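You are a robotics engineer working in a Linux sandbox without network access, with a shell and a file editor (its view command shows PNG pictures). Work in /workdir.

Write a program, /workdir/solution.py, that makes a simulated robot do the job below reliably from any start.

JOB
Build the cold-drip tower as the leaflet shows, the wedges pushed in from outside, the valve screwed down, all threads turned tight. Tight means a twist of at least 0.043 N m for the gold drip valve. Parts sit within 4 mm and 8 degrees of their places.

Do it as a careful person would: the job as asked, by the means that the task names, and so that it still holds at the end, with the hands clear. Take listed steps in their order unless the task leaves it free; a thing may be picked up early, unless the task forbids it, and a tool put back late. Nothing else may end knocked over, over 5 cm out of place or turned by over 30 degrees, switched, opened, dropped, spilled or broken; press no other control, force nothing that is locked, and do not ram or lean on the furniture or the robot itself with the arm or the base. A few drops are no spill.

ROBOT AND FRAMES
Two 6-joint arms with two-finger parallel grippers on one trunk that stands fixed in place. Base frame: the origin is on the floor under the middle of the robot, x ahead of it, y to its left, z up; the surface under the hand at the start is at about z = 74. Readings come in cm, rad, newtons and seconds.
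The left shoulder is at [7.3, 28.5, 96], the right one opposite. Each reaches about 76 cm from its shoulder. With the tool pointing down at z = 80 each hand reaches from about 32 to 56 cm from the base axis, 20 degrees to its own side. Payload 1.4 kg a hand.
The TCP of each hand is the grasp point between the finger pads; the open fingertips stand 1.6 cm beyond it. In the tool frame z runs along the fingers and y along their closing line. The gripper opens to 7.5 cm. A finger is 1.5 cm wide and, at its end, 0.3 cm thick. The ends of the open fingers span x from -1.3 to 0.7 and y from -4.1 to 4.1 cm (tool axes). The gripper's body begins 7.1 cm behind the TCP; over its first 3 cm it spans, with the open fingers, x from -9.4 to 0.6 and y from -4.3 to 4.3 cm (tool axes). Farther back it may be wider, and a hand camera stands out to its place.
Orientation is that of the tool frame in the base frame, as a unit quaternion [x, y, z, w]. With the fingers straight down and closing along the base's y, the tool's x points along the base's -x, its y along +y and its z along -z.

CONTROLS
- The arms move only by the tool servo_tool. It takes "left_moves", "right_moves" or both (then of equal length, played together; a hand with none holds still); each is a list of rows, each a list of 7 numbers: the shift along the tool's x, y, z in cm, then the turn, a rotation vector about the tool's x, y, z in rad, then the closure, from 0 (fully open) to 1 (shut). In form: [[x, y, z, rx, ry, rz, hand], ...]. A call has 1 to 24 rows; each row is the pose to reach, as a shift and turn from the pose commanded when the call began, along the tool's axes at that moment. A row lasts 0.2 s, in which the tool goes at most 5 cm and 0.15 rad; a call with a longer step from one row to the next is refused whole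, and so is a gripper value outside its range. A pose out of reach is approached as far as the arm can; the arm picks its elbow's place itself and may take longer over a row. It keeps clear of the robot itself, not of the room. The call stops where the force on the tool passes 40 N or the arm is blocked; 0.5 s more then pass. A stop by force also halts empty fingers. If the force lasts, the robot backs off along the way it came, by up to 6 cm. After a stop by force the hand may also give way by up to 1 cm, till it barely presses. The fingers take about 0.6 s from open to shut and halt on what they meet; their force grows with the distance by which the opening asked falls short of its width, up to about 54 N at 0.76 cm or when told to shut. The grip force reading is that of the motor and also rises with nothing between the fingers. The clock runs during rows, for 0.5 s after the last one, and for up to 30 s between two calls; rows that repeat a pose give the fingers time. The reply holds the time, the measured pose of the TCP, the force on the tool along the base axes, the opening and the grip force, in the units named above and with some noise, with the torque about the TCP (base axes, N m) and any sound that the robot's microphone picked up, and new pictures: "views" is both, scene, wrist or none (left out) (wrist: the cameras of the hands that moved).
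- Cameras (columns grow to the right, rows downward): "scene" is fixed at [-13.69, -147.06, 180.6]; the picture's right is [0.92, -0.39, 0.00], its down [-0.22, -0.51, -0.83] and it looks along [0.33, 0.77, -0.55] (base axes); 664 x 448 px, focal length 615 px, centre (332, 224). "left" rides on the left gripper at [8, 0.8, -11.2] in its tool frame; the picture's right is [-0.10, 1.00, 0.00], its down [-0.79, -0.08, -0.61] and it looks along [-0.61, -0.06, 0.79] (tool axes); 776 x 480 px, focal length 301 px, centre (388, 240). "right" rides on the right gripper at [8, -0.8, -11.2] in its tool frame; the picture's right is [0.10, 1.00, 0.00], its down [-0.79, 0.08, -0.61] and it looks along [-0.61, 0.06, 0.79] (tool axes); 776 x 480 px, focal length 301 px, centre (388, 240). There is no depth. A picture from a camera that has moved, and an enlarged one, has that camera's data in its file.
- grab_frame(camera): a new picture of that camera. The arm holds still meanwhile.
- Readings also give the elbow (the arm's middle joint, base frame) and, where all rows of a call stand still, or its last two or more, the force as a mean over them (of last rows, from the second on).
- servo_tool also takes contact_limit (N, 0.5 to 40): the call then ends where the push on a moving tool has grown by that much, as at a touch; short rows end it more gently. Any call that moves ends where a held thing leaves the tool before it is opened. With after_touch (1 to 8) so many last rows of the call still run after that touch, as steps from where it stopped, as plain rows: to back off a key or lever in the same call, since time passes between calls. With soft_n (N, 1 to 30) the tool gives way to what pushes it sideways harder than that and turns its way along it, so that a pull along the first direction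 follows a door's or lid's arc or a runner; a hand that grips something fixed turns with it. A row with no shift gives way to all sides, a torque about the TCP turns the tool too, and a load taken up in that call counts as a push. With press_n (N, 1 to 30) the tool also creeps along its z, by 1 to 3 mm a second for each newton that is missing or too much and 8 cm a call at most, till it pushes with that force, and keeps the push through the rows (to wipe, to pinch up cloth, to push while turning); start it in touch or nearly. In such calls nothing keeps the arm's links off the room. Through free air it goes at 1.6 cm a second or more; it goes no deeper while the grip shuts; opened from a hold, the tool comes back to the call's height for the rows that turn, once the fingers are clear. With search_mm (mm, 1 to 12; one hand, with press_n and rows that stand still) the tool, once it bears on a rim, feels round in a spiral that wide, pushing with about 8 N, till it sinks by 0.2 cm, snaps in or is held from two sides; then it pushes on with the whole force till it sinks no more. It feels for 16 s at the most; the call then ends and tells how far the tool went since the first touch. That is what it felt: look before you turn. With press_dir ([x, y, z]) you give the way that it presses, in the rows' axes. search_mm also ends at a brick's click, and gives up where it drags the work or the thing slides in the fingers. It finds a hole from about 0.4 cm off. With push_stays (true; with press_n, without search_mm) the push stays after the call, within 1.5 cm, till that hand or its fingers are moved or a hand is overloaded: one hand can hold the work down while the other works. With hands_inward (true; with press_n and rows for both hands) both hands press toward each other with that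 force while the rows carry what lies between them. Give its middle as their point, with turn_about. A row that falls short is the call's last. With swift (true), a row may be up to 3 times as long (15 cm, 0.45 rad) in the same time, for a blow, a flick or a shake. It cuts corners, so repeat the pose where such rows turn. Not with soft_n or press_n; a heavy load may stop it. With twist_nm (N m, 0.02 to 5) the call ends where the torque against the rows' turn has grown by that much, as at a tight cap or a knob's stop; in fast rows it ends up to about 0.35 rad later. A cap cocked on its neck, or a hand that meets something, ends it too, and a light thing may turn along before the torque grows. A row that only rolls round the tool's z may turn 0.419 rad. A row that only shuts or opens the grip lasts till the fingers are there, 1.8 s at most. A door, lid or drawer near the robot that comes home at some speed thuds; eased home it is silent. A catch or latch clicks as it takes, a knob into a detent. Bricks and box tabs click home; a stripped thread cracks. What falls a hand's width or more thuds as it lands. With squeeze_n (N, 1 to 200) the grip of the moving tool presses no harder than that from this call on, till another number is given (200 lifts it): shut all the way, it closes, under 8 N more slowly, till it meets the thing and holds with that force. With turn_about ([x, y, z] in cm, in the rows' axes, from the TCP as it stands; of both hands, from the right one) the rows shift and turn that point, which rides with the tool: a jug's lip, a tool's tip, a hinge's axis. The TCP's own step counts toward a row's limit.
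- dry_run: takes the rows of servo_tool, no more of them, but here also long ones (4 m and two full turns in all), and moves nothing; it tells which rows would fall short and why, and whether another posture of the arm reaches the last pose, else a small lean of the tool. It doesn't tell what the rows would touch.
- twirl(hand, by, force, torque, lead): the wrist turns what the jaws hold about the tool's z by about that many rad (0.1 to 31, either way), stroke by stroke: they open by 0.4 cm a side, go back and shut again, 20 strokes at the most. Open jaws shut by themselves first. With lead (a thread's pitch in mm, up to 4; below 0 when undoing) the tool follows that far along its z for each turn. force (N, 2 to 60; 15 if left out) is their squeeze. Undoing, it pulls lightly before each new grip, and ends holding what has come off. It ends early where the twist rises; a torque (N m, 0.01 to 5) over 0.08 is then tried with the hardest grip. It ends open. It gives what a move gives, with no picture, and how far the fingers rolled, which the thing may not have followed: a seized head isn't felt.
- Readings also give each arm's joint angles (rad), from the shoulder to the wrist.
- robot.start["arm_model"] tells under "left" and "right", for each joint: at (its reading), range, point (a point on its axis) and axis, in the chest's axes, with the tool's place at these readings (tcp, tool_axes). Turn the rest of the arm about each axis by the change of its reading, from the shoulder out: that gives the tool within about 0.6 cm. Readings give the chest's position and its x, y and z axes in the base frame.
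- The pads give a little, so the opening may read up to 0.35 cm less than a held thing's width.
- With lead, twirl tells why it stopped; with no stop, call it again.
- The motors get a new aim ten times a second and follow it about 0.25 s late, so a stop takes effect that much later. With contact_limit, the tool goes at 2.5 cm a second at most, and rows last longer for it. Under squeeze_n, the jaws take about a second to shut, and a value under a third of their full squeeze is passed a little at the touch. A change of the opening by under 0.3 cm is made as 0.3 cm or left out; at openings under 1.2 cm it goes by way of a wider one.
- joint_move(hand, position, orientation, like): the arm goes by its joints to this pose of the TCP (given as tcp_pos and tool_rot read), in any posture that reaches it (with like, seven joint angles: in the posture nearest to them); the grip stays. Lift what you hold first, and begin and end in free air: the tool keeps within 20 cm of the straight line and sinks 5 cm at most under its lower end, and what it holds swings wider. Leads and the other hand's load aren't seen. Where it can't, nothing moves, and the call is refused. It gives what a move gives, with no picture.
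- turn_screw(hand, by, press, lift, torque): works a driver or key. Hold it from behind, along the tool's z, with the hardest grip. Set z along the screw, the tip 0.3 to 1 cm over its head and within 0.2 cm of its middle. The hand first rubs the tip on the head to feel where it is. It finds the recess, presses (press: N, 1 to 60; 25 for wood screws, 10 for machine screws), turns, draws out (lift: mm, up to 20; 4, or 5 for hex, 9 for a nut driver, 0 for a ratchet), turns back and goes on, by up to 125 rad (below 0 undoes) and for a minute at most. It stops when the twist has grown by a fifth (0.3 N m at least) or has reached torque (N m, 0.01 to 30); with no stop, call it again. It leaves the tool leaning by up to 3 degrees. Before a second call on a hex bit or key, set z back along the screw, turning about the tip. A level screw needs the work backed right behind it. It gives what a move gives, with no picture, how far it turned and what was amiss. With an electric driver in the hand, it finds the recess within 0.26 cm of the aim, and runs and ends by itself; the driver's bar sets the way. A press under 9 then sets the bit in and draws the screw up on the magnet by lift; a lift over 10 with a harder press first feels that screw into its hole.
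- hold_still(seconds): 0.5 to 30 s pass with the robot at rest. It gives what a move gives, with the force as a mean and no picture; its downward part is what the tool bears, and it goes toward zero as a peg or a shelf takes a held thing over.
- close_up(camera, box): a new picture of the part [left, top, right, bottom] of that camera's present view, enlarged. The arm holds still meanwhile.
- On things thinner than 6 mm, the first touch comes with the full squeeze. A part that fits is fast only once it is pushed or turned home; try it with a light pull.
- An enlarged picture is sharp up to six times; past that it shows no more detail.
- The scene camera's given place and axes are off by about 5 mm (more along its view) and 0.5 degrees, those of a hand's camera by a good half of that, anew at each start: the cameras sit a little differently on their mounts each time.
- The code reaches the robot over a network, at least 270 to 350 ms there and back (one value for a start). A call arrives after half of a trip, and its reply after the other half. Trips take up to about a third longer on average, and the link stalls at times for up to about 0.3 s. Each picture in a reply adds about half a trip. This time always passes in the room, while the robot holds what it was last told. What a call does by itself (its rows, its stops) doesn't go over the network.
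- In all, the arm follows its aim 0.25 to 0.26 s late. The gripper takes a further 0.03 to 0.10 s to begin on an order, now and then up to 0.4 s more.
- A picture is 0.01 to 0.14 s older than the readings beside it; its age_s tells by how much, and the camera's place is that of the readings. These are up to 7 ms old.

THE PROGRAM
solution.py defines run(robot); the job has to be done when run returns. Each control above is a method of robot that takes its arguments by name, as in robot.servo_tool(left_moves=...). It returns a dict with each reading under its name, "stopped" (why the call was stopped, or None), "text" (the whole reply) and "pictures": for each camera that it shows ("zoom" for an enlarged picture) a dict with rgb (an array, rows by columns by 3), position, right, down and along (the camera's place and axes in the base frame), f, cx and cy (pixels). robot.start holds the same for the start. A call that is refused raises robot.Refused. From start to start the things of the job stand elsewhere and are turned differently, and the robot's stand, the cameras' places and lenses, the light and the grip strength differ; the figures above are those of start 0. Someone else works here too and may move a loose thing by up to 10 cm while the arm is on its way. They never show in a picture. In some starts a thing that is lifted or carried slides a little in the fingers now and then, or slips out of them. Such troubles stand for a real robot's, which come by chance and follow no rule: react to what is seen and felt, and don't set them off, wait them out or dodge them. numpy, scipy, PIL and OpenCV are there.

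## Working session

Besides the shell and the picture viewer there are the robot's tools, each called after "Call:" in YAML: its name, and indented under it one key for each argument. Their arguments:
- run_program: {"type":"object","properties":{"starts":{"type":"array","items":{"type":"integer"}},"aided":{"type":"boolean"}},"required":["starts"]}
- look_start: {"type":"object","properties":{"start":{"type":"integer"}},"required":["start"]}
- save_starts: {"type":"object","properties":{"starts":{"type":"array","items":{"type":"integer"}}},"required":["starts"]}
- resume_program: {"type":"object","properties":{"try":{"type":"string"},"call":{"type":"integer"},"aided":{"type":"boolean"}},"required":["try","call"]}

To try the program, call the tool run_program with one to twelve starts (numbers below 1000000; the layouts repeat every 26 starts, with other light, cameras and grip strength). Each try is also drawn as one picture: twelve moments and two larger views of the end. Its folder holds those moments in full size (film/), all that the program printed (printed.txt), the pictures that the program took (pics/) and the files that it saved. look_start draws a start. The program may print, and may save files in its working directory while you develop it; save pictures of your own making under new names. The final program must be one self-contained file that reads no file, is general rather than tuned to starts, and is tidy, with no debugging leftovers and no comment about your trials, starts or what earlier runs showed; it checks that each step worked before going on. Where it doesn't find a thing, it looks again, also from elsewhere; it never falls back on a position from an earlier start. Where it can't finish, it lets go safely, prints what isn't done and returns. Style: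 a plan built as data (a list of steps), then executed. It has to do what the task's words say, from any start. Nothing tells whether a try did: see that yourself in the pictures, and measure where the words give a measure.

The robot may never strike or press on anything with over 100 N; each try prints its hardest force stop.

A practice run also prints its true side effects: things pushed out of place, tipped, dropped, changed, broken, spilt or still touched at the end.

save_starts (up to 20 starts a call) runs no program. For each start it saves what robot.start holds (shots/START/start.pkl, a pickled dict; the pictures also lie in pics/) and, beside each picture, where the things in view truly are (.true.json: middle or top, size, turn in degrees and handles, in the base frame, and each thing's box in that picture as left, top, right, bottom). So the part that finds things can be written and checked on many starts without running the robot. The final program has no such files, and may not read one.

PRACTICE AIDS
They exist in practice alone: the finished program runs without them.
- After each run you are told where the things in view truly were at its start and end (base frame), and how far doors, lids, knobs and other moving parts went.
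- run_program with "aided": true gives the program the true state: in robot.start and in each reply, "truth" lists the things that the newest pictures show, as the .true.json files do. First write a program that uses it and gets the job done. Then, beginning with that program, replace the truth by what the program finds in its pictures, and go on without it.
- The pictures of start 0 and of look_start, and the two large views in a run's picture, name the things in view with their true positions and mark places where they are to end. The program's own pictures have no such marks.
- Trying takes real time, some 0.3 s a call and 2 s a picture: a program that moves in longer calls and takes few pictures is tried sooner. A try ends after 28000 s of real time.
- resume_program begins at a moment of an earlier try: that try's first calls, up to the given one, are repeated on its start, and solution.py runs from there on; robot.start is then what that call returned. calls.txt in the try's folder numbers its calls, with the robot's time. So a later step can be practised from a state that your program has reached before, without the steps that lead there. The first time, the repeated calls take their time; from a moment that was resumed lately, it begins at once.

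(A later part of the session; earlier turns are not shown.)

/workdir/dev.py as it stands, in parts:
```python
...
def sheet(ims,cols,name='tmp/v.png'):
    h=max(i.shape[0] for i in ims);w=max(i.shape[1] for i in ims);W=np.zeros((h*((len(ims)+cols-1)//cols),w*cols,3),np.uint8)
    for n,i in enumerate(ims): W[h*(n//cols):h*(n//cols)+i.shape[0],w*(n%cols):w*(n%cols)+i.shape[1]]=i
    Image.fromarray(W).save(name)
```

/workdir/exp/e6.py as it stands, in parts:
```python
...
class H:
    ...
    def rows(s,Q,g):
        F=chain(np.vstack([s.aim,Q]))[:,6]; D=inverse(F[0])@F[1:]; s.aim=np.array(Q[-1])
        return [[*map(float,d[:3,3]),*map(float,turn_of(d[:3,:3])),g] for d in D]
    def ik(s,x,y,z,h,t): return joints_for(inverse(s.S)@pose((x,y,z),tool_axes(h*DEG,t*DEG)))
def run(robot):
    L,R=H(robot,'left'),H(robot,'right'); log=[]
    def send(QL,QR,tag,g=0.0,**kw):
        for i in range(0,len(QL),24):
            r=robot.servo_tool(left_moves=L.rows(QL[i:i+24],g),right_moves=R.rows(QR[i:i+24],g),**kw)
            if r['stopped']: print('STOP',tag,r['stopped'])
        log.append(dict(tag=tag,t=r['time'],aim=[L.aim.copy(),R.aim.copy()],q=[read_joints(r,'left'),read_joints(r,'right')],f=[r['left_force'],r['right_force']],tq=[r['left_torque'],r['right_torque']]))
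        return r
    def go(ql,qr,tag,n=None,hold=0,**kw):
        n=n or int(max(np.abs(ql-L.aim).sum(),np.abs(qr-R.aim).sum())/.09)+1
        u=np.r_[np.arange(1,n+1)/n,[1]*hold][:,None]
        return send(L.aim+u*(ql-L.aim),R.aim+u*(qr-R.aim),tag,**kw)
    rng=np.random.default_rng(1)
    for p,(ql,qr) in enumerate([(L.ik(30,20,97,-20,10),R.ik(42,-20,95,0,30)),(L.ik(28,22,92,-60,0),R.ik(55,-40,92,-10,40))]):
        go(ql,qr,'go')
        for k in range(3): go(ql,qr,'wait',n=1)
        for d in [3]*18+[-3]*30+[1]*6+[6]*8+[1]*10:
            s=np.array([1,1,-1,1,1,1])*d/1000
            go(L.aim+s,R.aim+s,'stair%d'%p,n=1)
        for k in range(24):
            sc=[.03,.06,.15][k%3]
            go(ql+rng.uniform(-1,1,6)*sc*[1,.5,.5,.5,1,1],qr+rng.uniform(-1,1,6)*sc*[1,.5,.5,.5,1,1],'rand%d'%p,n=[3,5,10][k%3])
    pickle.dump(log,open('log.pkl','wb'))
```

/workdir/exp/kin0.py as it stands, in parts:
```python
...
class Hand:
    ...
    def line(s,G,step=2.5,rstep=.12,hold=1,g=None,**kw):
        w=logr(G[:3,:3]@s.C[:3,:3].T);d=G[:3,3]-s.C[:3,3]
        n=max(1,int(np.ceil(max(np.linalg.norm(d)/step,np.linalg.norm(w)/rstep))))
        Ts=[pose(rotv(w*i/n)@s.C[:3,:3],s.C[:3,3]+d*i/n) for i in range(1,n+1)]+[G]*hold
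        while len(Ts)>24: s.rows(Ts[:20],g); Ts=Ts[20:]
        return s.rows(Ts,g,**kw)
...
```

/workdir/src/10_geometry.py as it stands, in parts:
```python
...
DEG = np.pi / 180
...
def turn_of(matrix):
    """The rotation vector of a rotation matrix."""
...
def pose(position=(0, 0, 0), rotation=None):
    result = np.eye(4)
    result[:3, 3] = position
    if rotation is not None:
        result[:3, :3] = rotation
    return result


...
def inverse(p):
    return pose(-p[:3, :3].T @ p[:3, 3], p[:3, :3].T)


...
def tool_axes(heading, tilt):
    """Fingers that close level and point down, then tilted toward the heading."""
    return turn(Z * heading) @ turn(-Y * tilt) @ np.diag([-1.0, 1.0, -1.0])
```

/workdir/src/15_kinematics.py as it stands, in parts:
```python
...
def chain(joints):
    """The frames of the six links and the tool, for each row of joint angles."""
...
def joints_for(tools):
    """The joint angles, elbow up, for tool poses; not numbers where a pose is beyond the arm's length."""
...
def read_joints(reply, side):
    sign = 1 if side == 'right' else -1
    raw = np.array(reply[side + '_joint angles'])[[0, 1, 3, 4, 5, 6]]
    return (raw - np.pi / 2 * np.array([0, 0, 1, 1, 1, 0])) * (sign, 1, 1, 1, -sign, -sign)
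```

Call:
run_program:
  starts: [8,12,6]

```text
start 8: the program ran to its end; ended at 272 s after 200 calls; force stops 0; side effects: none; picture: runs/011_start8/film.png
truly, at the start (base frame, cm): walnut tower base middle [59.7, 5.9, 75.0], turned -119.0 degrees; walnut upright middle [71.8, 41.2, 86.3], turned -90.0 degrees; bamboo wedge middle [42.3, 5.8, 74.9], turned -161.0 degrees; walnut upright middle [71.7, 32.2, 86.3], turned -90.0 degrees; bamboo wedge middle [41.3, -28.8, 74.9], turned 81.0 degrees; short walnut shelf middle [35.2, 30.5, 75.8], turned 101.0 degrees; long walnut shelf middle [47.4, 33.6, 75.8], turned 80.0 degrees; gold drip dish middle [35.5, -4.9, 74.7], turned -180.0 degrees; small glass carafe middle [38.8, -44.9, 77.1], turned -132.0 degrees; white carafe collar middle [49.8, -27.9, 74.9], turned -25.0 degrees; short brewing glass middle [32.5, -29.2, 76.6], turned 22.0 degrees; steel tea basket middle [59.8, -17.0, 76.3], turned 162.0 degrees; white drip spreader middle [50.3, -39.1, 75.0], turned 116.0 degrees; tall blue water glass middle [50.4, -48.6, 77.7], turned -66.0 degrees; round walnut lid middle [68.0, -12.2, 74.8], turned -97.0 degrees; gold drip valve middle [45.7, -9.4, 74.8], turned 147.0 degrees
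truly, at the end (base frame, cm): walnut tower base middle [59.7, 5.9, 75.0], turned -119.0 degrees; walnut upright middle [71.8, 41.2, 86.3], turned -90.0 degrees; bamboo wedge middle [42.3, 5.8, 74.9], turned -161.0 degrees; walnut upright middle [71.7, 32.2, 86.3], turned -90.0 degrees; bamboo wedge middle [41.3, -28.8, 74.9], turned 81.0 degrees; short walnut shelf middle [35.2, 30.5, 75.8], turned 101.0 degrees; long walnut shelf middle [47.4, 33.6, 75.8], turned 80.0 degrees; gold drip dish middle [35.5, -4.9, 74.7], turned -180.0 degrees; small glass carafe middle [38.8, -44.9, 77.1], turned -132.0 degrees; white carafe collar middle [49.8, -27.9, 74.9], turned -25.0 degrees; short brewing glass middle [32.5, -29.2, 76.6], turned 22.0 degrees; steel tea basket middle [59.8, -17.0, 76.3], turned 162.0 degrees; white drip spreader middle [50.3, -39.1, 75.0], turned 116.0 degrees; tall blue water glass middle [50.4, -48.6, 77.7], turned -66.0 degrees; round walnut lid middle [68.0, -12.2, 74.8], turned -97.0 degrees; gold drip valve middle [45.7, -9.4, 74.8], turned 147.0 degrees

start 12: the program ran to its end; ended at 271 s after 201 calls; force stops 0; side effects: none; picture: runs/011_start12/film.png
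truly, at the start (base frame, cm): walnut tower base middle [48.4, 14.8, 75.0], turned -87.0 degrees; walnut upright middle [70.3, 53.7, 86.3], turned -107.0 degrees; bamboo wedge middle [52.2, 36.5, 74.9], turned -134.0 degrees; walnut upright middle [67.6, 45.1, 86.3], turned -107.0 degrees; bamboo wedge middle [37.9, 15.1, 74.9], turned -33.0 degrees; short walnut shelf middle [26.2, 41.3, 75.5], turned 100.0 degrees; long walnut shelf middle [37.3, 44.9, 75.8], turned -93.0 degrees; gold drip dish middle [30.6, 5.7, 74.7], turned 77.0 degrees; small glass carafe middle [34.4, 26.3, 77.1], turned -137.0 degrees; white carafe collar middle [39.4, -17.5, 74.9], turned 145.0 degrees; short brewing glass middle [27.4, 16.2, 76.6], turned -141.0 degrees; steel tea basket middle [50.7, -4.9, 76.3], turned -110.0 degrees; white drip spreader middle [60.4, 1.7, 75.0], turned 173.0 degrees; tall blue water glass middle [27.8, -26.3, 77.7], turned 174.0 degrees; round walnut lid middle [29.7, -14.7, 74.8], turned 135.0 degrees; gold drip valve middle [37.0, -1.1, 74.8], turned 58.0 degrees
truly, at the end (base frame, cm): walnut tower base middle [48.4, 14.8, 75.0], turned -87.0 degrees; walnut upright middle [70.3, 53.7, 86.3], turned -107.0 degrees; bamboo wedge middle [52.2, 36.5, 74.9], turned -134.0 degrees; walnut upright middle [67.6, 45.1, 86.3], turned -107.0 degrees; bamboo wedge middle [37.9, 15.1, 74.9], turned -33.0 degrees; short walnut shelf middle [26.2, 41.3, 75.5], turned 100.0 degrees; long walnut shelf middle [37.3, 44.9, 75.8], turned -93.0 degrees; gold drip dish middle [30.6, 5.7, 74.7], turned 77.0 degrees; small glass carafe middle [34.4, 26.3, 77.1], turned -137.0 degrees; white carafe collar middle [39.4, -17.5, 74.9], turned 145.0 degrees; short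 brewing glass middle [27.4, 16.2, 76.6], turned -141.0 degrees; steel tea basket middle [50.7, -4.9, 76.3], turned -110.0 degrees; white drip spreader middle [60.4, 1.7, 75.0], turned 173.0 degrees; tall blue water glass middle [27.8, -26.3, 77.7], turned 174.0 degrees; round walnut lid middle [29.7, -14.7, 74.8], turned 135.0 degrees; gold drip valve middle [37.0, -1.1, 74.8], turned 58.0 degrees

start 6: the program ran to its end; ended at 265 s after 200 calls; force stops 0; side effects: none; picture: runs/011_start6/film.png
truly, at the start (base frame, cm): walnut tower base middle [65.4, 11.7, 75.0], turned -88.0 degrees; walnut upright middle [58.2, 40.6, 86.3], turned -93.0 degrees; bamboo wedge middle [43.6, -13.1, 74.9], turned -64.0 degrees; walnut upright middle [57.8, 31.6, 86.3], turned -93.0 degrees; bamboo wedge middle [55.9, 17.4, 74.9], turned -88.0 degrees; short walnut shelf middle [35.9, 43.3, 75.2], turned 80.0 degrees; long walnut shelf middle [38.1, 12.5, 74.6], turned 64.0 degrees; gold drip dish middle [35.7, -3.4, 74.7], turned 171.0 degrees; small glass carafe middle [38.4, -22.3, 77.1], turned -42.0 degrees; white carafe collar middle [48.4, -23.6, 74.9], turned 173.0 degrees; short brewing glass middle [52.1, 0.3, 76.6], turned -86.0 degrees; steel tea basket middle [50.9, -32.7, 76.3], turned -78.0 degrees; white drip spreader middle [52.0, -14.7, 75.0], turned 130.0 degrees; tall blue water glass middle [68.2, -29.4, 77.7], turned 103.0 degrees; round walnut lid middle [69.2, -20.1, 74.8], turned -60.0 degrees; gold drip valve middle [49.9, -44.4, 74.8], turned -145.0 degrees
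truly, at the end (base frame, cm): walnut tower base middle [65.4, 11.7, 75.0], turned -88.0 degrees; walnut upright middle [58.2, 40.6, 86.3], turned -93.0 degrees; bamboo wedge middle [43.6, -13.1, 74.9], turned -64.0 degrees; walnut upright middle [57.8, 31.6, 86.3], turned -93.0 degrees; bamboo wedge middle [55.9, 17.4, 74.9], turned -88.0 degrees; short walnut shelf middle [35.9, 43.3, 75.2], turned 80.0 degrees; long walnut shelf middle [38.1, 12.5, 74.6], turned 64.0 degrees; gold drip dish middle [35.7, -3.4, 74.7], turned 171.0 degrees; small glass carafe middle [38.4, -22.3, 77.1], turned -42.0 degrees; white carafe collar middle [48.4, -23.6, 74.9], turned 173.0 degrees; short brewing glass middle [52.1, 0.3, 76.6], turned -86.0 degrees; steel tea basket middle [50.9, -32.7, 76.3], turned -78.0 degrees; white drip spreader middle [52.0, -14.7, 75.0], turned 130.0 degrees; tall blue water glass middle [68.2, -29.4, 77.7], turned 103.0 degrees; round walnut lid middle [69.2, -20.1, 74.8], turned -60.0 degrees; gold drip valve middle [49.9, -44.4, 74.8], turned -145.0 degrees
```

```bash
cd /workdir && python3 -c "import matplotlib" ; cat > tmp/plot.py <<'E'
def plot(series,w=400,h=220,title='',ylim=None,dots=True):
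    im=np.full((h,w,3),255,np.uint8);xs=np.concatenate([np.asarray(s[0],float) for s in series]);ys=np.concatenate([np.asarray(s[1],float) for s in series])
    x0,x1=xs.min(),xs.max()+1e-9;y0,y1=ylim or (np.nanmin(ys),np.nanmax(ys)+1e-9)
    f=lambda x,y:(int(30+(x-x0)/(x1-x0)*(w-36)),int(h-14-(y-y0)/(y1-y0)*(h-30)))
    cv2.line(im,f(x0,0),f(x1,0),(200,200,200))
    for i,(x,y) in enumerate(series):
        c=[(220,0,0),(0,140,0),(0,0,220),(200,120,0),(160,0,160),(0,150,150)][i%6];P=[f(a,b) for a,b in zip(x,y) if np.isfinite(b)]
        if dots!='only':cv2.polylines(im,[np.array(P)],False,c,1,cv2.LINE_AA)
        if dots:
            for p in P:cv2.circle(im,p,1,c,-1)
    for t,p in((title,(40,11)),('%.3g'%y1,(0,22)),('%.3g'%y0,(0,h-14)),('%.3g'%x0,(30,h-2)),('%.3g'%x1,(w-40,h-2))):cv2.putText(im,t,p,0,.38,(0,0,0),1,cv2.LINE_AA)
    return im
E
cat tmp/plot.py >> dev.py; python3 - <<'E'
exec(open('/workdir/dev.py').read())
ims=[]
L={s:pickle.load(open(f'runs/011_start{s}/log.pkl','rb')) for s in(8,12,6)}
for j in range(6):
    S=[]
    for s in L:
      for a in(0,1):
        d=[o for o in L[s] if o['tag']=='stair0'];A=np.array([o['aim'][a][j] for o in d]);Q=np.array([o['q'][a][j] for o in d]);S.append((np.arange(len(d)),(A-Q)*1000))
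    ims.append(plot(S,title='lag j%d'%j,w=440,h=260))
sheet(ims,3)
print([round(o['t'],1) for o in L[8][:12]])
for o in L[8][:4]:print((o['aim'][1]-o['q'][1])*1000)
E
```

```text
[4.7, 5.8, 6.8, 7.9, 9.0, 10.0, 11.1, 12.1, 13.2, 14.2, 15.4, 16.5]
[ -6.532 -24.98   24.89  -30.371 -10.703  15.638]
[ -6.532 -24.98   23.89  -21.371  -8.703  12.638]
[ -6.532 -24.98   23.89  -21.371  -8.703  12.638]
[ -6.532 -24.98   23.89  -21.371  -8.703  12.638]Traceback (most recent call last):
  File "<string>", line 1, in <module>
    import matplotlib
ModuleNotFoundError: No module named 'matplotlib'
```

View /workdir/tmp/v.png

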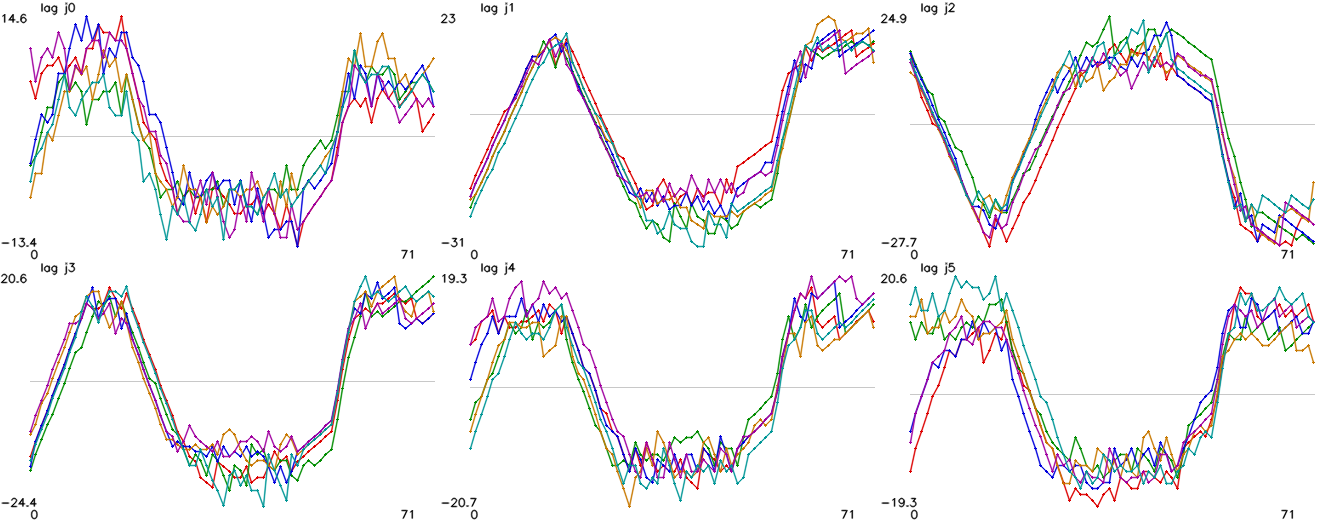

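```bash
cd /workdir && python3 - <<'E'
exec(open('/workdir/dev.py').read())
L={s:pickle.load(open(f'runs/011_start{s}/log.pkl','rb')) for s in(8,12,6)}
for s,a in((8,1),(12,0)):
  d=[o for o in L[s] if o['tag']=='stair0'];Q=np.array([o['q'][a] for o in d])
  for j in range(6):print(s,j,' '.join('%d'%x for x in np.round(np.diff(Q[:,j])*1000)))
print('dA ',' '.join('%d'%x for x in np.round(np.diff([o['aim'][0][0] for o in d])*1000)))
for p in '01':
 for j in range(6):
  r=[]
  for s in L:
    for a in(0,1):
        d=[o for o in L[s] if o['tag']=='rand'+p];A=np.array([o['aim'][a][j] for o in d]);Q=np.array([o['q'][a][j] for o in d]);dq=np.diff(Q);lag=(A-Q)[1:]*1000
        r.append('%4.1f±%.1f %5.1f±%.1f'%(lag[dq>.003].mean(),lag[dq>.003].std(),lag[dq<-.003].mean(),lag[dq<-.003].std()))
  print(p,j,' | '.join(r))
E
```

```text
8 0 2 0 0 3 0 2 5 2 4 7 0 3 2 3 2 7 -2 0 0 -1 -2 0 0 -4 -3 -4 -1 -4 -2 -3 -4 -3 -4 0 -5 -3 -4 0 -3 -2 -5 -4 -3 -2 -7 0 -3 -2 0 0 0 2 0 3 3 6 1 9 7 4 7 1 0 2 4 0 0 1 0 2 2
8 1 0 0 0 0 0 0 0 0 0 0 0 0 0 5 7 -2 6 0 0 0 0 0 0 0 0 0 0 0 -2 0 0 -5 -2 0 -2 -12 0 0 -9 0 -2 0 -3 -7 -2 -1 -4 -2 0 0 2 0 0 0 -2 2 0 0 0 7 7 2 0 0 1 0 0 2 0 2 0
8 2 0 0 0 -2 2 -2 0 0 -2 0 0 2 -2 0 -7 0 -3 0 0 0 2 0 0 0 0 1 0 0 0 0 0 4 2 0 0 12 0 2 8 0 2 0 3 7 0 2 4 0 0 0 0 0 0 0 0 0 -2 0 -2 0 -9 -1 0 0 0 0 0 0 -2 0 0
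8 3 0 0 0 1 0 0 0 0 2 0 0 0 4 1 7 0 6 0 0 0 0 -2 0 0 0 -2 0 0 -5 -2 0 -7 -2 0 0 -8 -2 0 -11 -1 -4 0 -2 -5 -3 0 -2 -2 0 2 0 0 0 0 0 0 2 2 1 11 5 2 0 0 0 1 0 0 0 0 0
8 4 0 2 0 2 0 0 0 5 2 0 8 0 4 2 1 2 9 1 0 -1 0 0 -2 0 0 -3 -4 -2 -7 -1 -2 -4 -3 -2 -5 -5 -2 -4 -3 -4 -1 -2 0 -7 -2 -3 0 -4 -2 0 0 0 0 2 0 2 10 4 2 10 4 0 0 0 0 8 0 0 0 0 0
8 5 6 0 5 3 0 7 2 4 1 2 4 1 4 0 3 2 7 2 0 -2 0 0 -2 0 -1 -2 -2 -2 -7 -1 0 -2 -4 -1 -4 -5 -4 -3 0 -7 -2 -2 -1 -7 -2 -2 0 -3 -4 0 0 0 0 2 2 2 7 6 2 9 5 0 4 0 0 5 0 0 0 0 0
12 0 0 0 4 2 -2 3 0 0 5 0 6 1 9 0 4 0 3 0 -2 -1 1 -3 -2 0 0 0 -2 -7 0 -3 -5 -4 -1 -4 -3 0 -6 0 -1 -7 0 0 -4 -3 -4 -3 0 -6 0 2 0 0 0 2 3 2 9 2 7 10 2 3 0 2 0 2 0 0 0 3 4
12 1 0 0 0 0 0 0 0 0 0 0 0 3 2 0 2 7 1 4 0 0 0 0 -2 0 0 0 0 0 -2 -5 0 -5 0 -5 0 -4 -3 -6 0 -5 0 -5 0 -5 0 -6 -7 0 0 0 0 -1 1 0 0 0 0 11 2 7 0 0 0 0 7 0 0 0 0 0 0
12 2 0 0 0 0 0 0 0 0 2 0 0 -3 -2 0 -2 -7 -3 -4 0 0 0 -2 0 0 0 6 0 1 0 6 0 5 2 3 2 3 5 4 0 5 0 2 0 3 0 6 12 0 0 0 0 0 0 0 0 0 0 -9 0 -7 0 -5 0 0 -5 0 0 0 0 0 0
12 3 -2 0 0 0 0 0 0 0 0 0 0 9 0 2 3 9 0 2 0 0 0 0 0 0 0 -4 -2 -3 -2 -3 -2 -5 0 -6 -1 -4 -2 -5 -1 -4 -2 -1 0 -6 0 -5 -7 0 0 0 0 0 0 0 0 0 2 7 2 7 3 4 0 0 8 2 0 0 2 0 0
12 4 0 0 1 0 6 0 3 3 0 6 1 6 0 5 2 5 2 0 0 0 -2 0 0 0 -2 -2 0 0 -7 -1 0 -2 -7 -2 -2 -6 0 -6 -3 0 -7 -2 0 -9 0 0 -7 0 0 0 0 0 0 2 0 2 0 9 7 1 7 0 0 0 9 0 0 0 0 0 0
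12 5 0 0 0 0 4 0 3 4 0 3 0 6 0 5 2 7 1 4 0 0 0 0 0 -2 -2 -5 -3 -2 -4 -3 0 -2 -3 -4 -3 -9 0 -4 -5 0 -5 -4 0 -7 -1 0 -4 -2 -1 -2 -2 0 0 2 0 2 5 10 6 1 7 4 0 0 5 0 0 0 4 1 -1
dA  3 3 3 3 3 3 3 3 3 3 3 3 3 3 3 3 3 -3 -3 -3 -3 -3 -3 -3 -3 -3 -3 -3 -3 -3 -3 -3 -3 -3 -3 -3 -3 -3 -3 -3 -3 -3 -3 -3 -3 -3 -3 1 1 1 1 1 1 6 6 6 6 6 6 6 6 1 1 1 1 1 1 1 1 1 1
0 0  3.1±3.2 -11.6±1.4 |  7.6±1.6  -4.7±1.9 |  6.5±2.2  -8.8±2.6 | 10.1±2.3  -6.3±2.5 |  6.7±2.1 -11.6±2.2 |  6.5±2.8  -7.2±1.4
0 1 13.6±1.7 -14.5±2.4 | 10.8±7.0 -23.6±2.0 | 15.8±2.8 -16.3±4.6 | 16.6±2.2 -23.9±3.3 | 13.7±3.2 -15.5±3.8 | 14.2±4.1 -25.5±3.5
0 2  9.2±5.5 -15.9±13.0 | 15.4±8.5 -11.5±13.5 | 10.7±8.1 -16.7±8.2 | 14.8±4.6 -14.1±3.3 | 15.4±3.3 -21.9±1.3 | 14.8±3.7 -14.0±5.8
0 3 10.7±5.6 -18.1±2.2 | 13.0±8.3  -7.2±12.4 | 13.5±2.5 -18.9±3.7 |  8.7±11.5 -15.6±6.5 | 10.3±1.7 -14.4±2.5 | 10.6±13.5 -15.6±6.6
0 4 16.0±2.5 -13.4±5.2 | 13.1±2.8 -11.6±6.7 | 16.6±2.2 -13.3±6.6 | 12.9±4.2 -14.0±5.6 | 19.0±3.4 -13.1±6.7 | 12.0±3.5 -15.0±5.9
0 5 18.8±3.1 -12.2±6.6 | 11.3±6.9 -13.9±4.3 | 17.3±4.0  -8.9±9.9 | 11.9±7.7 -15.2±3.7 | 16.7±3.4 -10.9±5.5 | 16.3±7.8 -18.1±3.6
1 0  4.6±2.0 -10.9±3.4 |  8.4±2.2  -2.0±1.3 |  7.5±2.1 -10.6±1.2 | 10.0±1.9  -3.6±2.0 |  7.3±2.2  -9.7±3.9 |  6.6±1.5  -5.7±1.7
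1 1 13.8±0.7 -15.7±6.9 | 17.1±4.4 -28.5±7.0 | 14.3±0.4 -20.1±2.3 | 19.6±1.5 -33.2±2.1 | 14.8±2.9 -19.5±7.5 | 20.9±1.8 -34.4±2.2
1 2 15.0±1.7 -21.2±2.1 | 18.0±9.9  -7.5±11.1 | 17.2±2.3 -20.2±2.3 | 21.5±3.3 -12.8±4.6 | 12.6±1.9 -14.8±10.7 | 14.2±12.1  -5.8±9.9
1 3 11.3±2.6 -14.8±5.8 | 11.8±4.4 -16.3±10.6 | 10.5±9.1 -15.1±7.5 | 11.1±5.1 -17.4±8.7 | 12.4±3.3 -11.7±5.1 | 16.7±5.9 -22.7±8.3
1 4 13.8±5.3 -12.1±6.1 | 14.6±4.4 -14.7±7.7 | 15.4±4.6 -13.4±3.2 | 15.4±4.1 -15.2±6.7 | 17.8±4.9 -16.2±3.1 | 16.1±3.4 -19.3±6.7
1 5 19.2±2.3 -11.9±3.0 | 10.3±6.9 -15.7±2.7 | 18.5±4.2  -9.1±3.0 | 10.5±4.3 -16.2±3.7 | 17.1±4.7 -10.3±1.7 | 15.3±7.4 -15.7±9.4
```

```bash
cd /workdir && python3 - <<'E'
exec(open('/workdir/dev.py').read())
L={s:pickle.load(open(f'runs/011_start{s}/log.pkl','rb')) for s in(8,12,6)}
d=L[8];Q=np.array([o['q'][1] for o in d]);
for j in range(6):
    x=Q[:,j];ps=np.arange(1.2,3,.0005)*1e-3;sc=np.abs(np.exp(2j*np.pi*x[None]/ps[:,None]).mean(1));print(j,ps[sc.argmax()]*1000,sc.max())
E
python3 - <<'E'
s=open('/workdir/exp/e6.py').read()
a=s.index("    for p,(ql,qr)");b=s.index("    pickle.dump")
s=s[:a]+'''    ql,qr=L.ik(30,24,95,-20,10),R.ik(42,-20,92,0,30)
    go(ql,qr,'go',hold=2)
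    band=np.array([8,18,17,14,13,13])/1000;mid=np.array([0,-3,0,-1,0,0])/1000
    for k in range(180):
        shape=[[1,0],[1,1,0],[1,1,1,1,0]][k%3];QQ=[];amp=[]
        for a,q0 in((0,ql),(1,qr)):
            q=log[-1]['q'][a];sg=np.where(rng.uniform(-1,1,6)*.03>q-q0,1,-1);m=sg*(band+rng.uniform(-3,16 if k%3 else 24,6)/1000)*(rng.uniform(size=6)<.6)
            QQ.append(np.array([q+mid+m*u for u in shape]));amp.append(m)
        q=log[-1]['q'];send(*QQ,'p%d'%(k%3));log[-1].update(amp=amp,q0=q)
    if np.hypot(*(np.array(robot.start['right_tcp_pos'][:2])-(28.6,-31.66)))<.3:
        go(L.ik(25,35,97,0,0),R.ik(34,-5,84,20,0),'over',g=1.0)
        Q=np.array([R.ik(34,-5,z,20,0) for z in np.linspace(83.5,72,24)])
        r=robot.servo_tool(right_moves=R.rows(Q,1.0),contact_limit=8);print(r['text'])
        R.aim=read_joints(r,'right');z=r['right_tcp_pos'][2]+1.0
        Q=np.array([R.ik(x,-5,z,20,0) for x in np.r_[34,34,np.linspace(34,48,18)]]+[R.ik(48,-5,z+u,20,0) for u in(2,4,6,8)])
        r=robot.servo_tool(right_moves=R.rows(Q,1.0));print(r['text'])
'''+s[b:]
open('/workdir/exp/e7.py','w').write(s)
E
cat src/10_geometry.py src/15_kinematics.py exp/e7.py > solution.py
```

```text
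0 1.7454999999999399 0.5987518869584948
1 2.3419999999998744 0.5866115163916455
2 2.3399999999998746 0.5614286346231524
3 2.342499999999874 0.5115309038881981
4 2.340999999999874 0.5136668322300622
5 1.7454999999999399 0.5815005213132516
```

Call:
run_program:
  starts: [0,12]

```text
start 0: the program crashed; ended at 289 s after 185 calls; force stops 0; side effects: dt base is still touched; picture: runs/012_start0/film.png
truly, at the start (base frame, cm): walnut tower base middle [41.1, -10.5, 75.0], turned -86.0 degrees; walnut upright middle [51.2, 18.8, 86.3], turned -83.0 degrees; bamboo wedge middle [30.2, 1.9, 74.9], turned -21.0 degrees; walnut upright middle [52.2, 9.9, 86.3], turned -83.0 degrees; bamboo wedge middle [28.6, -9.2, 74.9], turned -147.0 degrees; short walnut shelf middle [29.6, 19.9, 75.8], turned -99.0 degrees; long walnut shelf middle [38.5, 18.5, 75.8], turned -99.0 degrees; gold drip dish middle [27.1, -26.9, 74.7], turned -69.0 degrees; small glass carafe middle [58.2, -38.7, 77.1], turned 125.0 degrees; white carafe collar middle [43.8, -56.0, 74.9], turned -94.0 degrees; short brewing glass middle [58.2, -18.3, 76.6], turned 128.0 degrees; steel tea basket middle [23.1, -36.3, 76.3], turned -24.0 degrees; white drip spreader middle [47.8, -38.4, 75.0], turned -154.0 degrees; tall blue water glass middle [47.4, -28.7, 77.7], turned -14.0 degrees; round walnut lid middle [26.1, -46.2, 74.8], turned -21.0 degrees; gold drip valve middle [38.3, -31.4, 74.8], turned -129.0 degrees
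truly, at the end (base frame, cm): walnut tower base middle [41.1, -10.5, 75.0], turned -86.0 degrees; walnut upright middle [51.2, 18.8, 86.3], turned -83.0 degrees; bamboo wedge middle [30.2, 1.9, 74.9], turned -21.0 degrees; walnut upright middle [52.2, 9.9, 86.3], turned -83.0 degrees; bamboo wedge middle [28.6, -9.2, 74.9], turned -147.0 degrees; short walnut shelf middle [29.6, 19.9, 75.8], turned -99.0 degrees; long walnut shelf middle [38.5, 18.5, 75.8], turned -99.0 degrees; gold drip dish middle [27.1, -26.9, 74.7], turned -69.0 degrees; small glass carafe middle [58.2, -38.7, 77.1], turned 125.0 degrees; white carafe collar middle [43.8, -56.0, 74.9], turned -94.0 degrees; short brewing glass middle [58.2, -18.3, 76.6], turned 128.0 degrees; steel tea basket middle [23.1, -36.3, 76.3], turned -24.0 degrees; white drip spreader middle [47.8, -38.4, 75.0], turned -154.0 degrees; tall blue water glass middle [47.4, -28.7, 77.7], turned -14.0 degrees; round walnut lid middle [26.1, -46.2, 74.8], turned -21.0 degrees; gold drip valve middle [38.3, -31.4, 74.8], turned -129.0 degrees
time: 288.5
left_tcp_pos: [24.96, 34.67, 96.13]
left_tool_rot: [-0.002, 1.0, -0.007, -0.009]
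left_force: [-0.2, -0.2, -1.5]
left_torque: [0.03, 0.01, 0.02]
left_width: 0.0
left_finger_force: 34.7
left_joint angles: [-0.204, -0.106, 0.0, 2.004, 1.267, 1.56, -0.201]
left_elbow: [5.21, 29.82, 122.31]
right_tcp_pos: [34.59, -4.96, 77.36]
right_tool_rot: [-0.177, 0.984, -0.001, 0.01]
right_force: [-0.5, -0.3, 0.6]
right_torque: [0.01, 0.03, 0.0]
right_width: 0.0
right_finger_force: 41.3
right_joint angles: [0.686, 0.771, 0.0, 1.6, 0.752, 1.583, 0.33]
right_elbow: [21.8, -17.1, 114.91]
right joints allow a turn about the tool's z of: [1.745, -2.443]
chest position: [0.0, 0.01, 96.0]
chest axes: [[1.0, 0.0, 0.0], [0.0, 1.0, 0.0], [0.0, 0.0, 1.0]]
stopped in row 19 (right hand): the force on the tool changed by as much as was asked; the commanded pose now lies on the row's line, as far along as the tool got
Traceback (most recent call last):
  File "solution.py", line 200, in run
    r=robot.servo_tool(right_moves=R.rows(Q,1.0));print(r['text'])
Refused: NaN is not a number from -150 to 150

start 12: the program ran to its end; ended at 285 s after 182 calls; force stops 0; side effects: none; picture: runs/012_start12/film.png
truly, at the start (base frame, cm): walnut tower base middle [48.4, 14.8, 75.0], turned -87.0 degrees; walnut upright middle [70.3, 53.7, 86.3], turned -107.0 degrees; bamboo wedge middle [52.2, 36.5, 74.9], turned -134.0 degrees; walnut upright middle [67.6, 45.1, 86.3], turned -107.0 degrees; bamboo wedge middle [37.9, 15.1, 74.9], turned -33.0 degrees; short walnut shelf middle [26.2, 41.3, 75.5], turned 100.0 degrees; long walnut shelf middle [37.3, 44.9, 75.8], turned -93.0 degrees; gold drip dish middle [30.6, 5.7, 74.7], turned 77.0 degrees; small glass carafe middle [34.4, 26.3, 77.1], turned -137.0 degrees; white carafe collar middle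 [39.4, -17.5, 74.9], turned 145.0 degrees; short brewing glass middle [27.4, 16.2, 76.6], turned -141.0 degrees; steel tea basket middle [50.7, -4.9, 76.3], turned -110.0 degrees; white drip spreader middle [60.4, 1.7, 75.0], turned 173.0 degrees; tall blue water glass middle [27.8, -26.3, 77.7], turned 174.0 degrees; round walnut lid middle [29.7, -14.7, 74.8], turned 135.0 degrees; gold drip valve middle [37.0, -1.1, 74.8], turned 58.0 degrees
truly, at the end (base frame, cm): walnut tower base middle [48.4, 14.8, 75.0], turned -87.0 degrees; walnut upright middle [70.3, 53.7, 86.3], turned -107.0 degrees; bamboo wedge middle [52.2, 36.5, 74.9], turned -134.0 degrees; walnut upright middle [67.6, 45.1, 86.3], turned -107.0 degrees; bamboo wedge middle [37.9, 15.1, 74.9], turned -33.0 degrees; short walnut shelf middle [26.2, 41.3, 75.5], turned 100.0 degrees; long walnut shelf middle [37.3, 44.9, 75.8], turned -93.0 degrees; gold drip dish middle [30.6, 5.7, 74.7], turned 77.0 degrees; small glass carafe middle [34.4, 26.3, 77.1], turned -137.0 degrees; white carafe collar middle [39.4, -17.5, 74.9], turned 145.0 degrees; short brewing glass middle [27.4, 16.2, 76.6], turned -141.0 degrees; steel tea basket middle [50.7, -4.9, 76.3], turned -110.0 degrees; white drip spreader middle [60.4, 1.7, 75.0], turned 173.0 degrees; tall blue water glass middle [27.8, -26.3, 77.7], turned 174.0 degrees; round walnut lid middle [29.7, -14.7, 74.8], turned 135.0 degrees; gold drip valve middle [37.0, -1.1, 74.8], turned 58.0 degrees
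```

```bash
cd /workdir && tail -4 runs/012_start0/calls.txt | cut -c1-200; python3 - <<'E'
exec(open('/workdir/dev.py').read())
d=pickle.load(open(f'runs/012_start12/log.pkl','rb'));ims=[]
for j in (0,1,2,3):
  for p in '012':
    S=[]
    for a in(0,1):
        e=[o for o in d if o['tag']=='p'+p];S.append(([o['amp'][a][j]*1000 for o in e],[(o['q'][a][j]-o['q0'][a][j])*1000 for o in e]))
    ims.append(plot(S,title='j%d shape %s'%(j,p),w=400,h=200,dots='only'))
sheet(ims,3)
E
cat > exp/e8.py <<'E'
def run(robot):
    S=pose((6,-30,96));aim=[None]
    def ik(x,y,z,t=20): return joints_for(inverse(S)@pose((x,y,z),tool_axes(20*DEG,t*DEG)))
    def send(Q):
        F=chain(np.vstack([aim[0],Q]))[:,6]; D=inverse(F[0])@F[1:]; aim[0]=Q[-1]
        r=robot.servo_tool(right_moves=[[*map(float,d[:3,3]),*map(float,turn_of(d[:3,:3])),1.0] for d in D]);print(r['right_tcp_pos'],r['stopped'])
    T=pose((31.5,-4.5,86),tool_axes(20*DEG,20*DEG))
    r=robot.joint_move(hand='right',position=list(T[:3,3]),orientation=list(Rotation.from_matrix(T[:3,:3]).as_quat()));print(r['text'])
    aim[0]=ik(31.5,-4.5,86)
    send(np.array([ik(31.5,-4.5,z) for z in np.linspace(85,75.6,10)]))
    send(np.array([ik(x,-4.5,75.8) for x in np.linspace(32,48,20)]))
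    send(np.array([ik(47,-4.5,z) for z in np.linspace(77,90,10)]))
E
cat src/10_geometry.py src/15_kinematics.py exp/e8.py > solution.py
```

```text
181 276.6 s servo_tool
182 278.4 s servo_tool
183 283.8 s servo_tool
184 288.5 s servo_tool
```

View /workdir/tmp/v.png

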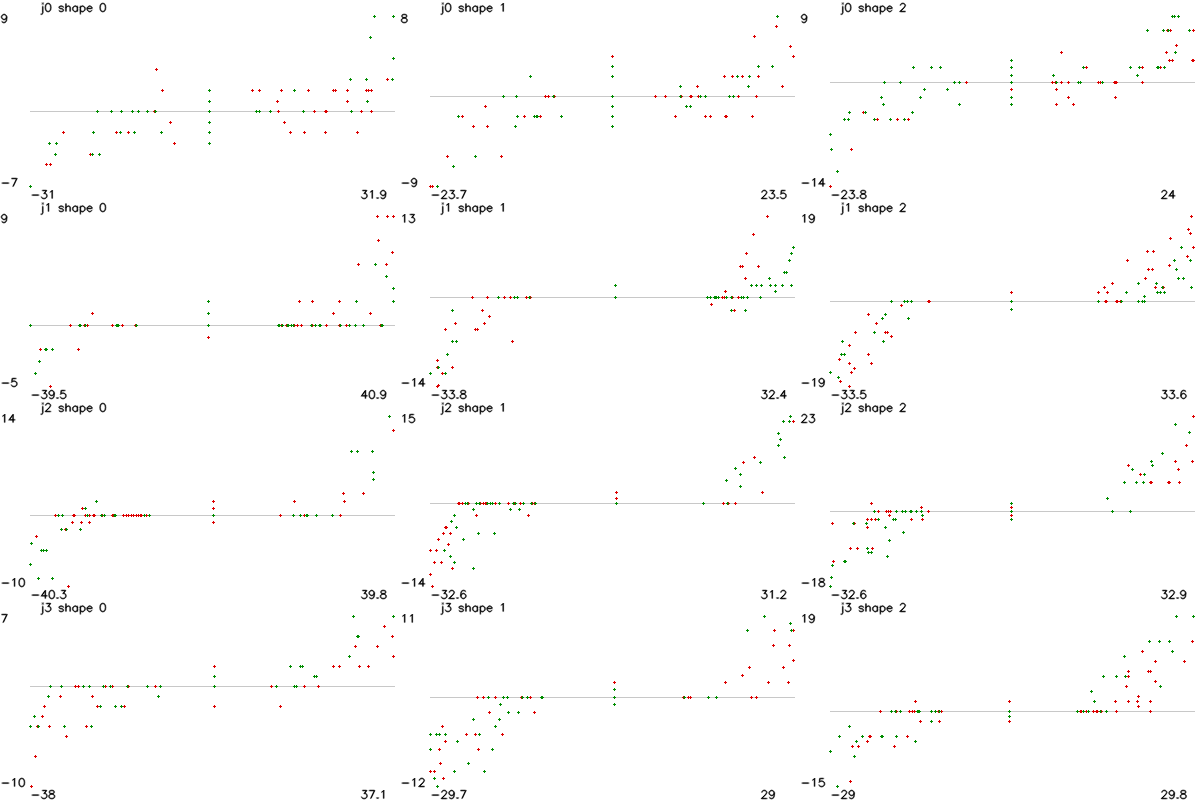

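Call:
run_program:
  starts: [0]

```text
start 0: the program crashed; ended at 0 s after 1 calls; force stops 0; side effects: none; picture: runs/013_start0/film.png
truly, at the start (base frame, cm): walnut tower base middle [41.1, -10.5, 75.0], turned -86.0 degrees; walnut upright middle [51.2, 18.8, 86.3], turned -83.0 degrees; bamboo wedge middle [30.2, 1.9, 74.9], turned -21.0 degrees; walnut upright middle [52.2, 9.9, 86.3], turned -83.0 degrees; bamboo wedge middle [28.6, -9.2, 74.9], turned -147.0 degrees; short walnut shelf middle [29.6, 19.9, 75.8], turned -99.0 degrees; long walnut shelf middle [38.5, 18.5, 75.8], turned -99.0 degrees; gold drip dish middle [27.1, -26.9, 74.7], turned -69.0 degrees; small glass carafe middle [58.2, -38.7, 77.1], turned 125.0 degrees; white carafe collar middle [43.8, -56.0, 74.9], turned -94.0 degrees; short brewing glass middle [58.2, -18.3, 76.6], turned 128.0 degrees; steel tea basket middle [23.1, -36.3, 76.3], turned -24.0 degrees; white drip spreader middle [47.8, -38.4, 75.0], turned -154.0 degrees; tall blue water glass middle [47.4, -28.7, 77.7], turned -14.0 degrees; round walnut lid middle [26.1, -46.2, 74.8], turned -21.0 degrees; gold drip valve middle [38.3, -31.4, 74.8], turned -129.0 degrees
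truly, at the end (base frame, cm): walnut tower base middle [41.1, -10.5, 75.0], turned -86.0 degrees; walnut upright middle [51.2, 18.8, 86.3], turned -83.0 degrees; bamboo wedge middle [30.2, 1.9, 74.9], turned -21.0 degrees; walnut upright middle [52.2, 9.9, 86.3], turned -83.0 degrees; bamboo wedge middle [28.6, -9.2, 74.9], turned -147.0 degrees; short walnut shelf middle [29.6, 19.9, 75.8], turned -99.0 degrees; long walnut shelf middle [38.5, 18.5, 75.8], turned -99.0 degrees; gold drip dish middle [27.1, -26.9, 74.7], turned -69.0 degrees; small glass carafe middle [58.2, -38.7, 77.1], turned 125.0 degrees; white carafe collar middle [43.8, -56.0, 74.9], turned -94.0 degrees; short brewing glass middle [58.2, -18.3, 76.6], turned 128.0 degrees; steel tea basket middle [23.1, -36.3, 76.3], turned -24.0 degrees; white drip spreader middle [47.8, -38.4, 75.0], turned -154.0 degrees; tall blue water glass middle [47.4, -28.7, 77.7], turned -14.0 degrees; round walnut lid middle [26.1, -46.2, 74.8], turned -21.0 degrees; gold drip valve middle [38.3, -31.4, 74.8], turned -129.0 degrees
Traceback (most recent call last):
  File "solution.py", line 170, in run
    r=robot.joint_move(hand='right',position=list(T[:3,3]),orientation=list(Rotation.from_matrix(T[:3,:3]).as_quat()));print(r['text'])
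Refused: it found no way there; nothing moved
```

```bash
cd /workdir && cat > exp/e8.py <<'E'
def run(robot):
    S=pose((6,-30,96));aim=[read_joints(robot.start,'right')]
    def ik(x,y,z,t=20): return joints_for(inverse(S)@pose((x,y,z),tool_axes(20*DEG,t*DEG)))
    def send(Q):
        F=chain(np.vstack([aim[0],Q]))[:,6]; D=inverse(F[0])@F[1:]; aim[0]=Q[-1]
        r=robot.servo_tool(right_moves=[[*map(float,d[:3,3]),*map(float,turn_of(d[:3,:3])),1.0] for d in D]);print(r['right_tcp_pos'],r['stopped'],(aim[0]-read_joints(r,'right'))*1000)
    for h in('right','left'):
        try:
            r=robot.joint_move(hand=h,position=robot.start[h+'_tcp_pos'],orientation=robot.start[h+'_tool_rot']);print(r['time'],r[h+'_tcp_pos'],r['text'][-200:])
        except robot.Refused as e: print(e)
    for d in [.004]*8+[-.004]*14: send(np.array([aim[0]+d]))
    send(np.linspace(aim[0],ik(31.5,-4.5,84),24))
    send(np.array([ik(31.5,-4.5,z) for z in np.linspace(83,75.8,10)]))
    send(np.array([ik(x,-4.5,75.9) for x in np.linspace(32,48,20)]))
    send(np.array([ik(47,-4.5,z) for z in np.linspace(77,90,10)]))
E
cat src/10_geometry.py src/15_kinematics.py exp/e8.py > solution.py
```

```text
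(no output)
```

Call:
run_program:
  starts: [0]

```text
start 0: the program ran to its end; ended at 32 s after 28 calls; force stops 0; side effects: none; picture: runs/014_start0/film.png
truly, at the start (base frame, cm): walnut tower base middle [41.1, -10.5, 75.0], turned -86.0 degrees; walnut upright middle [51.2, 18.8, 86.3], turned -83.0 degrees; bamboo wedge middle [30.2, 1.9, 74.9], turned -21.0 degrees; walnut upright middle [52.2, 9.9, 86.3], turned -83.0 degrees; bamboo wedge middle [28.6, -9.2, 74.9], turned -147.0 degrees; short walnut shelf middle [29.6, 19.9, 75.8], turned -99.0 degrees; long walnut shelf middle [38.5, 18.5, 75.8], turned -99.0 degrees; gold drip dish middle [27.1, -26.9, 74.7], turned -69.0 degrees; small glass carafe middle [58.2, -38.7, 77.1], turned 125.0 degrees; white carafe collar middle [43.8, -56.0, 74.9], turned -94.0 degrees; short brewing glass middle [58.2, -18.3, 76.6], turned 128.0 degrees; steel tea basket middle [23.1, -36.3, 76.3], turned -24.0 degrees; white drip spreader middle [47.8, -38.4, 75.0], turned -154.0 degrees; tall blue water glass middle [47.4, -28.7, 77.7], turned -14.0 degrees; round walnut lid middle [26.1, -46.2, 74.8], turned -21.0 degrees; gold drip valve middle [38.3, -31.4, 74.8], turned -129.0 degrees
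truly, at the end (base frame, cm): walnut tower base middle [41.1, -10.5, 75.0], turned -86.0 degrees; walnut upright middle [51.2, 18.8, 86.3], turned -83.0 degrees; bamboo wedge middle [30.2, 1.9, 74.9], turned -21.0 degrees; walnut upright middle [52.2, 9.9, 86.3], turned -83.0 degrees; bamboo wedge middle [28.6, -9.2, 74.9], turned -147.0 degrees; short walnut shelf middle [29.6, 19.9, 75.8], turned -99.0 degrees; long walnut shelf middle [38.5, 18.5, 75.8], turned -99.0 degrees; gold drip dish middle [27.1, -26.9, 74.7], turned -69.0 degrees; small glass carafe middle [58.2, -38.7, 77.1], turned 125.0 degrees; white carafe collar middle [43.8, -56.0, 74.9], turned -94.0 degrees; short brewing glass middle [58.2, -18.3, 76.6], turned 128.0 degrees; steel tea basket middle [23.1, -36.3, 76.3], turned -24.0 degrees; white drip spreader middle [47.8, -38.4, 75.0], turned -154.0 degrees; tall blue water glass middle [47.4, -28.7, 77.7], turned -14.0 degrees; round walnut lid middle [26.1, -46.2, 74.8], turned -21.0 degrees; gold drip valve middle [38.3, -31.4, 74.8], turned -129.0 degrees
0.9 [28.62, -31.63, 101.47] ht_joint angles: [-0.065, 0.002, 0.0, 1.686, 1.454, 1.559, -0.087]
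right_elbow: [8.01, -30.08, 122.41]
chest position: [0.0, 0.01, 96.0]
chest axes: [[1.0, 0.0, 0.0], [0.0, 1.0, 0.0], [0.0, 0.0, 1.0]]
1.9 [26.99, 0.18, 99.14] ht_joint angles: [-0.065, 0.002, 0.0, 1.686, 1.454, 1.559, -0.087]
right_elbow: [8.01, -30.08, 122.41]
chest position: [0.0, 0.01, 96.0]
chest axes: [[1.0, 0.0, 0.0], [0.0, 1.0, 0.0], [0.0, 0.0, 1.0]]
[28.63, -31.59, 101.46] None [2. 4. 4. 4. 2. 4.]
[28.63, -31.5, 101.47] None [4. 8. 8. 8. 6. 8.]
[28.62, -31.48, 101.47] None [ 8. 12. 12. 10.  8. 10.]
[28.46, -31.4, 101.32] None [ 9. 16.  9. 14. 10. 12.]
[28.34, -31.29, 101.18] None [11. 13. 11. 13.  9. 11.]
[28.22, -31.15, 101.1] None [10. 14. 14. 14. 10. 10.]
[28.12, -30.97, 100.97] None [ 8. 14. 14. 14. 10. 10.]
[27.92, -30.81, 100.79] None [ 5. 15. 11. 15. 14. 14.]
[27.91, -30.81, 100.76] None [ 3. 11.  7. 11.  7.  9.]
[27.91, -30.88, 100.78] None [3. 7. 3. 8. 4. 5.]
[27.91, -30.9, 100.79] None [-1.00000000e+00  3.00000000e+00 -1.00000000e+00  3.00000000e+00
 -1.38777878e-14  1.00000000e+00]
[27.92, -30.93, 100.79] None [-4.  1. -7.  0. -2. -2.]
[27.97, -30.96, 100.76] None [ -8.  -3. -11.  -2.  -6.  -6.]
[27.95, -31.04, 100.75] None [-10.  -7. -15.  -6.  -8. -10.]
[27.96, -31.13, 100.77] None [-10. -11. -19. -10. -10. -10.]
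[27.93, -31.3, 100.8] None [ -6. -14. -23. -12. -14. -14.]
[28.09, -31.46, 100.94] None [ -8. -16. -20. -16. -10. -11.]
[28.29, -31.59, 101.1] None [ -7. -16. -18. -15. -12. -12.]
[28.38, -31.78, 101.21] None [ -4. -13. -22. -14. -16. -16.]
[28.47, -31.9, 101.27] None [ -8. -14. -26. -12. -11. -15.]
[28.68, -32.12, 101.53] None [ -3. -13. -23. -13. -15. -17.]
[28.81, -32.22, 101.6] None [ -7. -15. -24. -13. -12. -14.]
[35.12, -12.02, 89.23] None [ 237.34213487  107.8903506    94.08148811 -243.32505982  -44.75891135
 -131.18329179]
[35.15, -11.79, 88.86] None [ 232.34213487  302.00971112  190.63999756 -535.0029298   -40.75891135
 -129.18329179]
[34.91, -11.78, 88.26] None [ -25.97148064  666.86655842 -531.02695472 -221.69998834   41.2072358
  108.97277128]
[34.72, -11.54, 88.27] None [ -22.75711363  456.78717557 -740.32343918  196.42593436   37.44539245
  100.38158289]
```

```bash
cd /workdir && cat runs/014_start0/printed.txt | cut -c1-150 | sed 's/\([0-9]\.[0-9]\)[0-9]*/\1/g'
```

```text
0.9 [28.6, -31.6, 101.4] ht_joint angles: [-0.0, 0.0, 0.0, 1.6, 1.4, 1.5, -0.0]
right_elbow: [8.0, -30.0, 122.4]
chest position: [0.0, 0.0, 96.0]
chest axes: [[1.0, 0.0, 0.0], [0.0, 1.0, 0.0], [0.0, 0.0, 1.0]]
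1.9 [26.9, 0.1, 99.1] ht_joint angles: [-0.0, 0.0, 0.0, 1.6, 1.4, 1.5, -0.0]
right_elbow: [8.0, -30.0, 122.4]
chest position: [0.0, 0.0, 96.0]
chest axes: [[1.0, 0.0, 0.0], [0.0, 1.0, 0.0], [0.0, 0.0, 1.0]]
[28.6, -31.5, 101.4] None [2. 4. 4. 4. 2. 4.]
[28.6, -31.5, 101.4] None [4. 8. 8. 8. 6. 8.]
[28.6, -31.4, 101.4] None [ 8. 12. 12. 10.  8. 10.]
[28.4, -31.4, 101.3] None [ 9. 16.  9. 14. 10. 12.]
[28.3, -31.2, 101.1] None [11. 13. 11. 13.  9. 11.]
[28.2, -31.1, 101.1] None [10. 14. 14. 14. 10. 10.]
[28.1, -30.9, 100.9] None [ 8. 14. 14. 14. 10. 10.]
[27.9, -30.8, 100.7] None [ 5. 15. 11. 15. 14. 14.]
[27.9, -30.8, 100.7] None [ 3. 11.  7. 11.  7.  9.]
[27.9, -30.8, 100.7] None [3. 7. 3. 8. 4. 5.]
[27.9, -30.9, 100.7] None [-1.0e+00  3.0e+00 -1.0e+00  3.0e+00
 -1.3e-14  1.0e+00]
[27.9, -30.9, 100.7] None [-4.  1. -7.  0. -2. -2.]
[27.9, -30.9, 100.7] None [ -8.  -3. -11.  -2.  -6.  -6.]
[27.9, -31.0, 100.7] None [-10.  -7. -15.  -6.  -8. -10.]
[27.9, -31.1, 100.7] None [-10. -11. -19. -10. -10. -10.]
[27.9, -31.3, 100.8] None [ -6. -14. -23. -12. -14. -14.]
[28.0, -31.4, 100.9] None [ -8. -16. -20. -16. -10. -11.]
[28.2, -31.5, 101.1] None [ -7. -16. -18. -15. -12. -12.]
[28.3, -31.7, 101.2] None [ -4. -13. -22. -14. -16. -16.]
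[28.4, -31.9, 101.2] None [ -8. -14. -26. -12. -11. -15.]
[28.6, -32.1, 101.5] None [ -3. -13. -23. -13. -15. -17.]
[28.8, -32.2, 101.6] None [ -7. -15. -24. -13. -12. -14.]
[35.1, -12.0, 89.2] None [ 237.3  107.8    94.0 -243.3  -44.7
 -131.1]
[35.1, -11.7, 88.8] None [ 232.3  302.0  190.6 -535.0   -40.7
 -129.1]
[34.9, -11.7, 88.2] None [ -25.9  666.8 -531.0 -221.6   41.2
  108.9]
[34.7, -11.5, 88.2] None [ -22.7  456.7 -740.3  196.4   37.4
  100.3]
```

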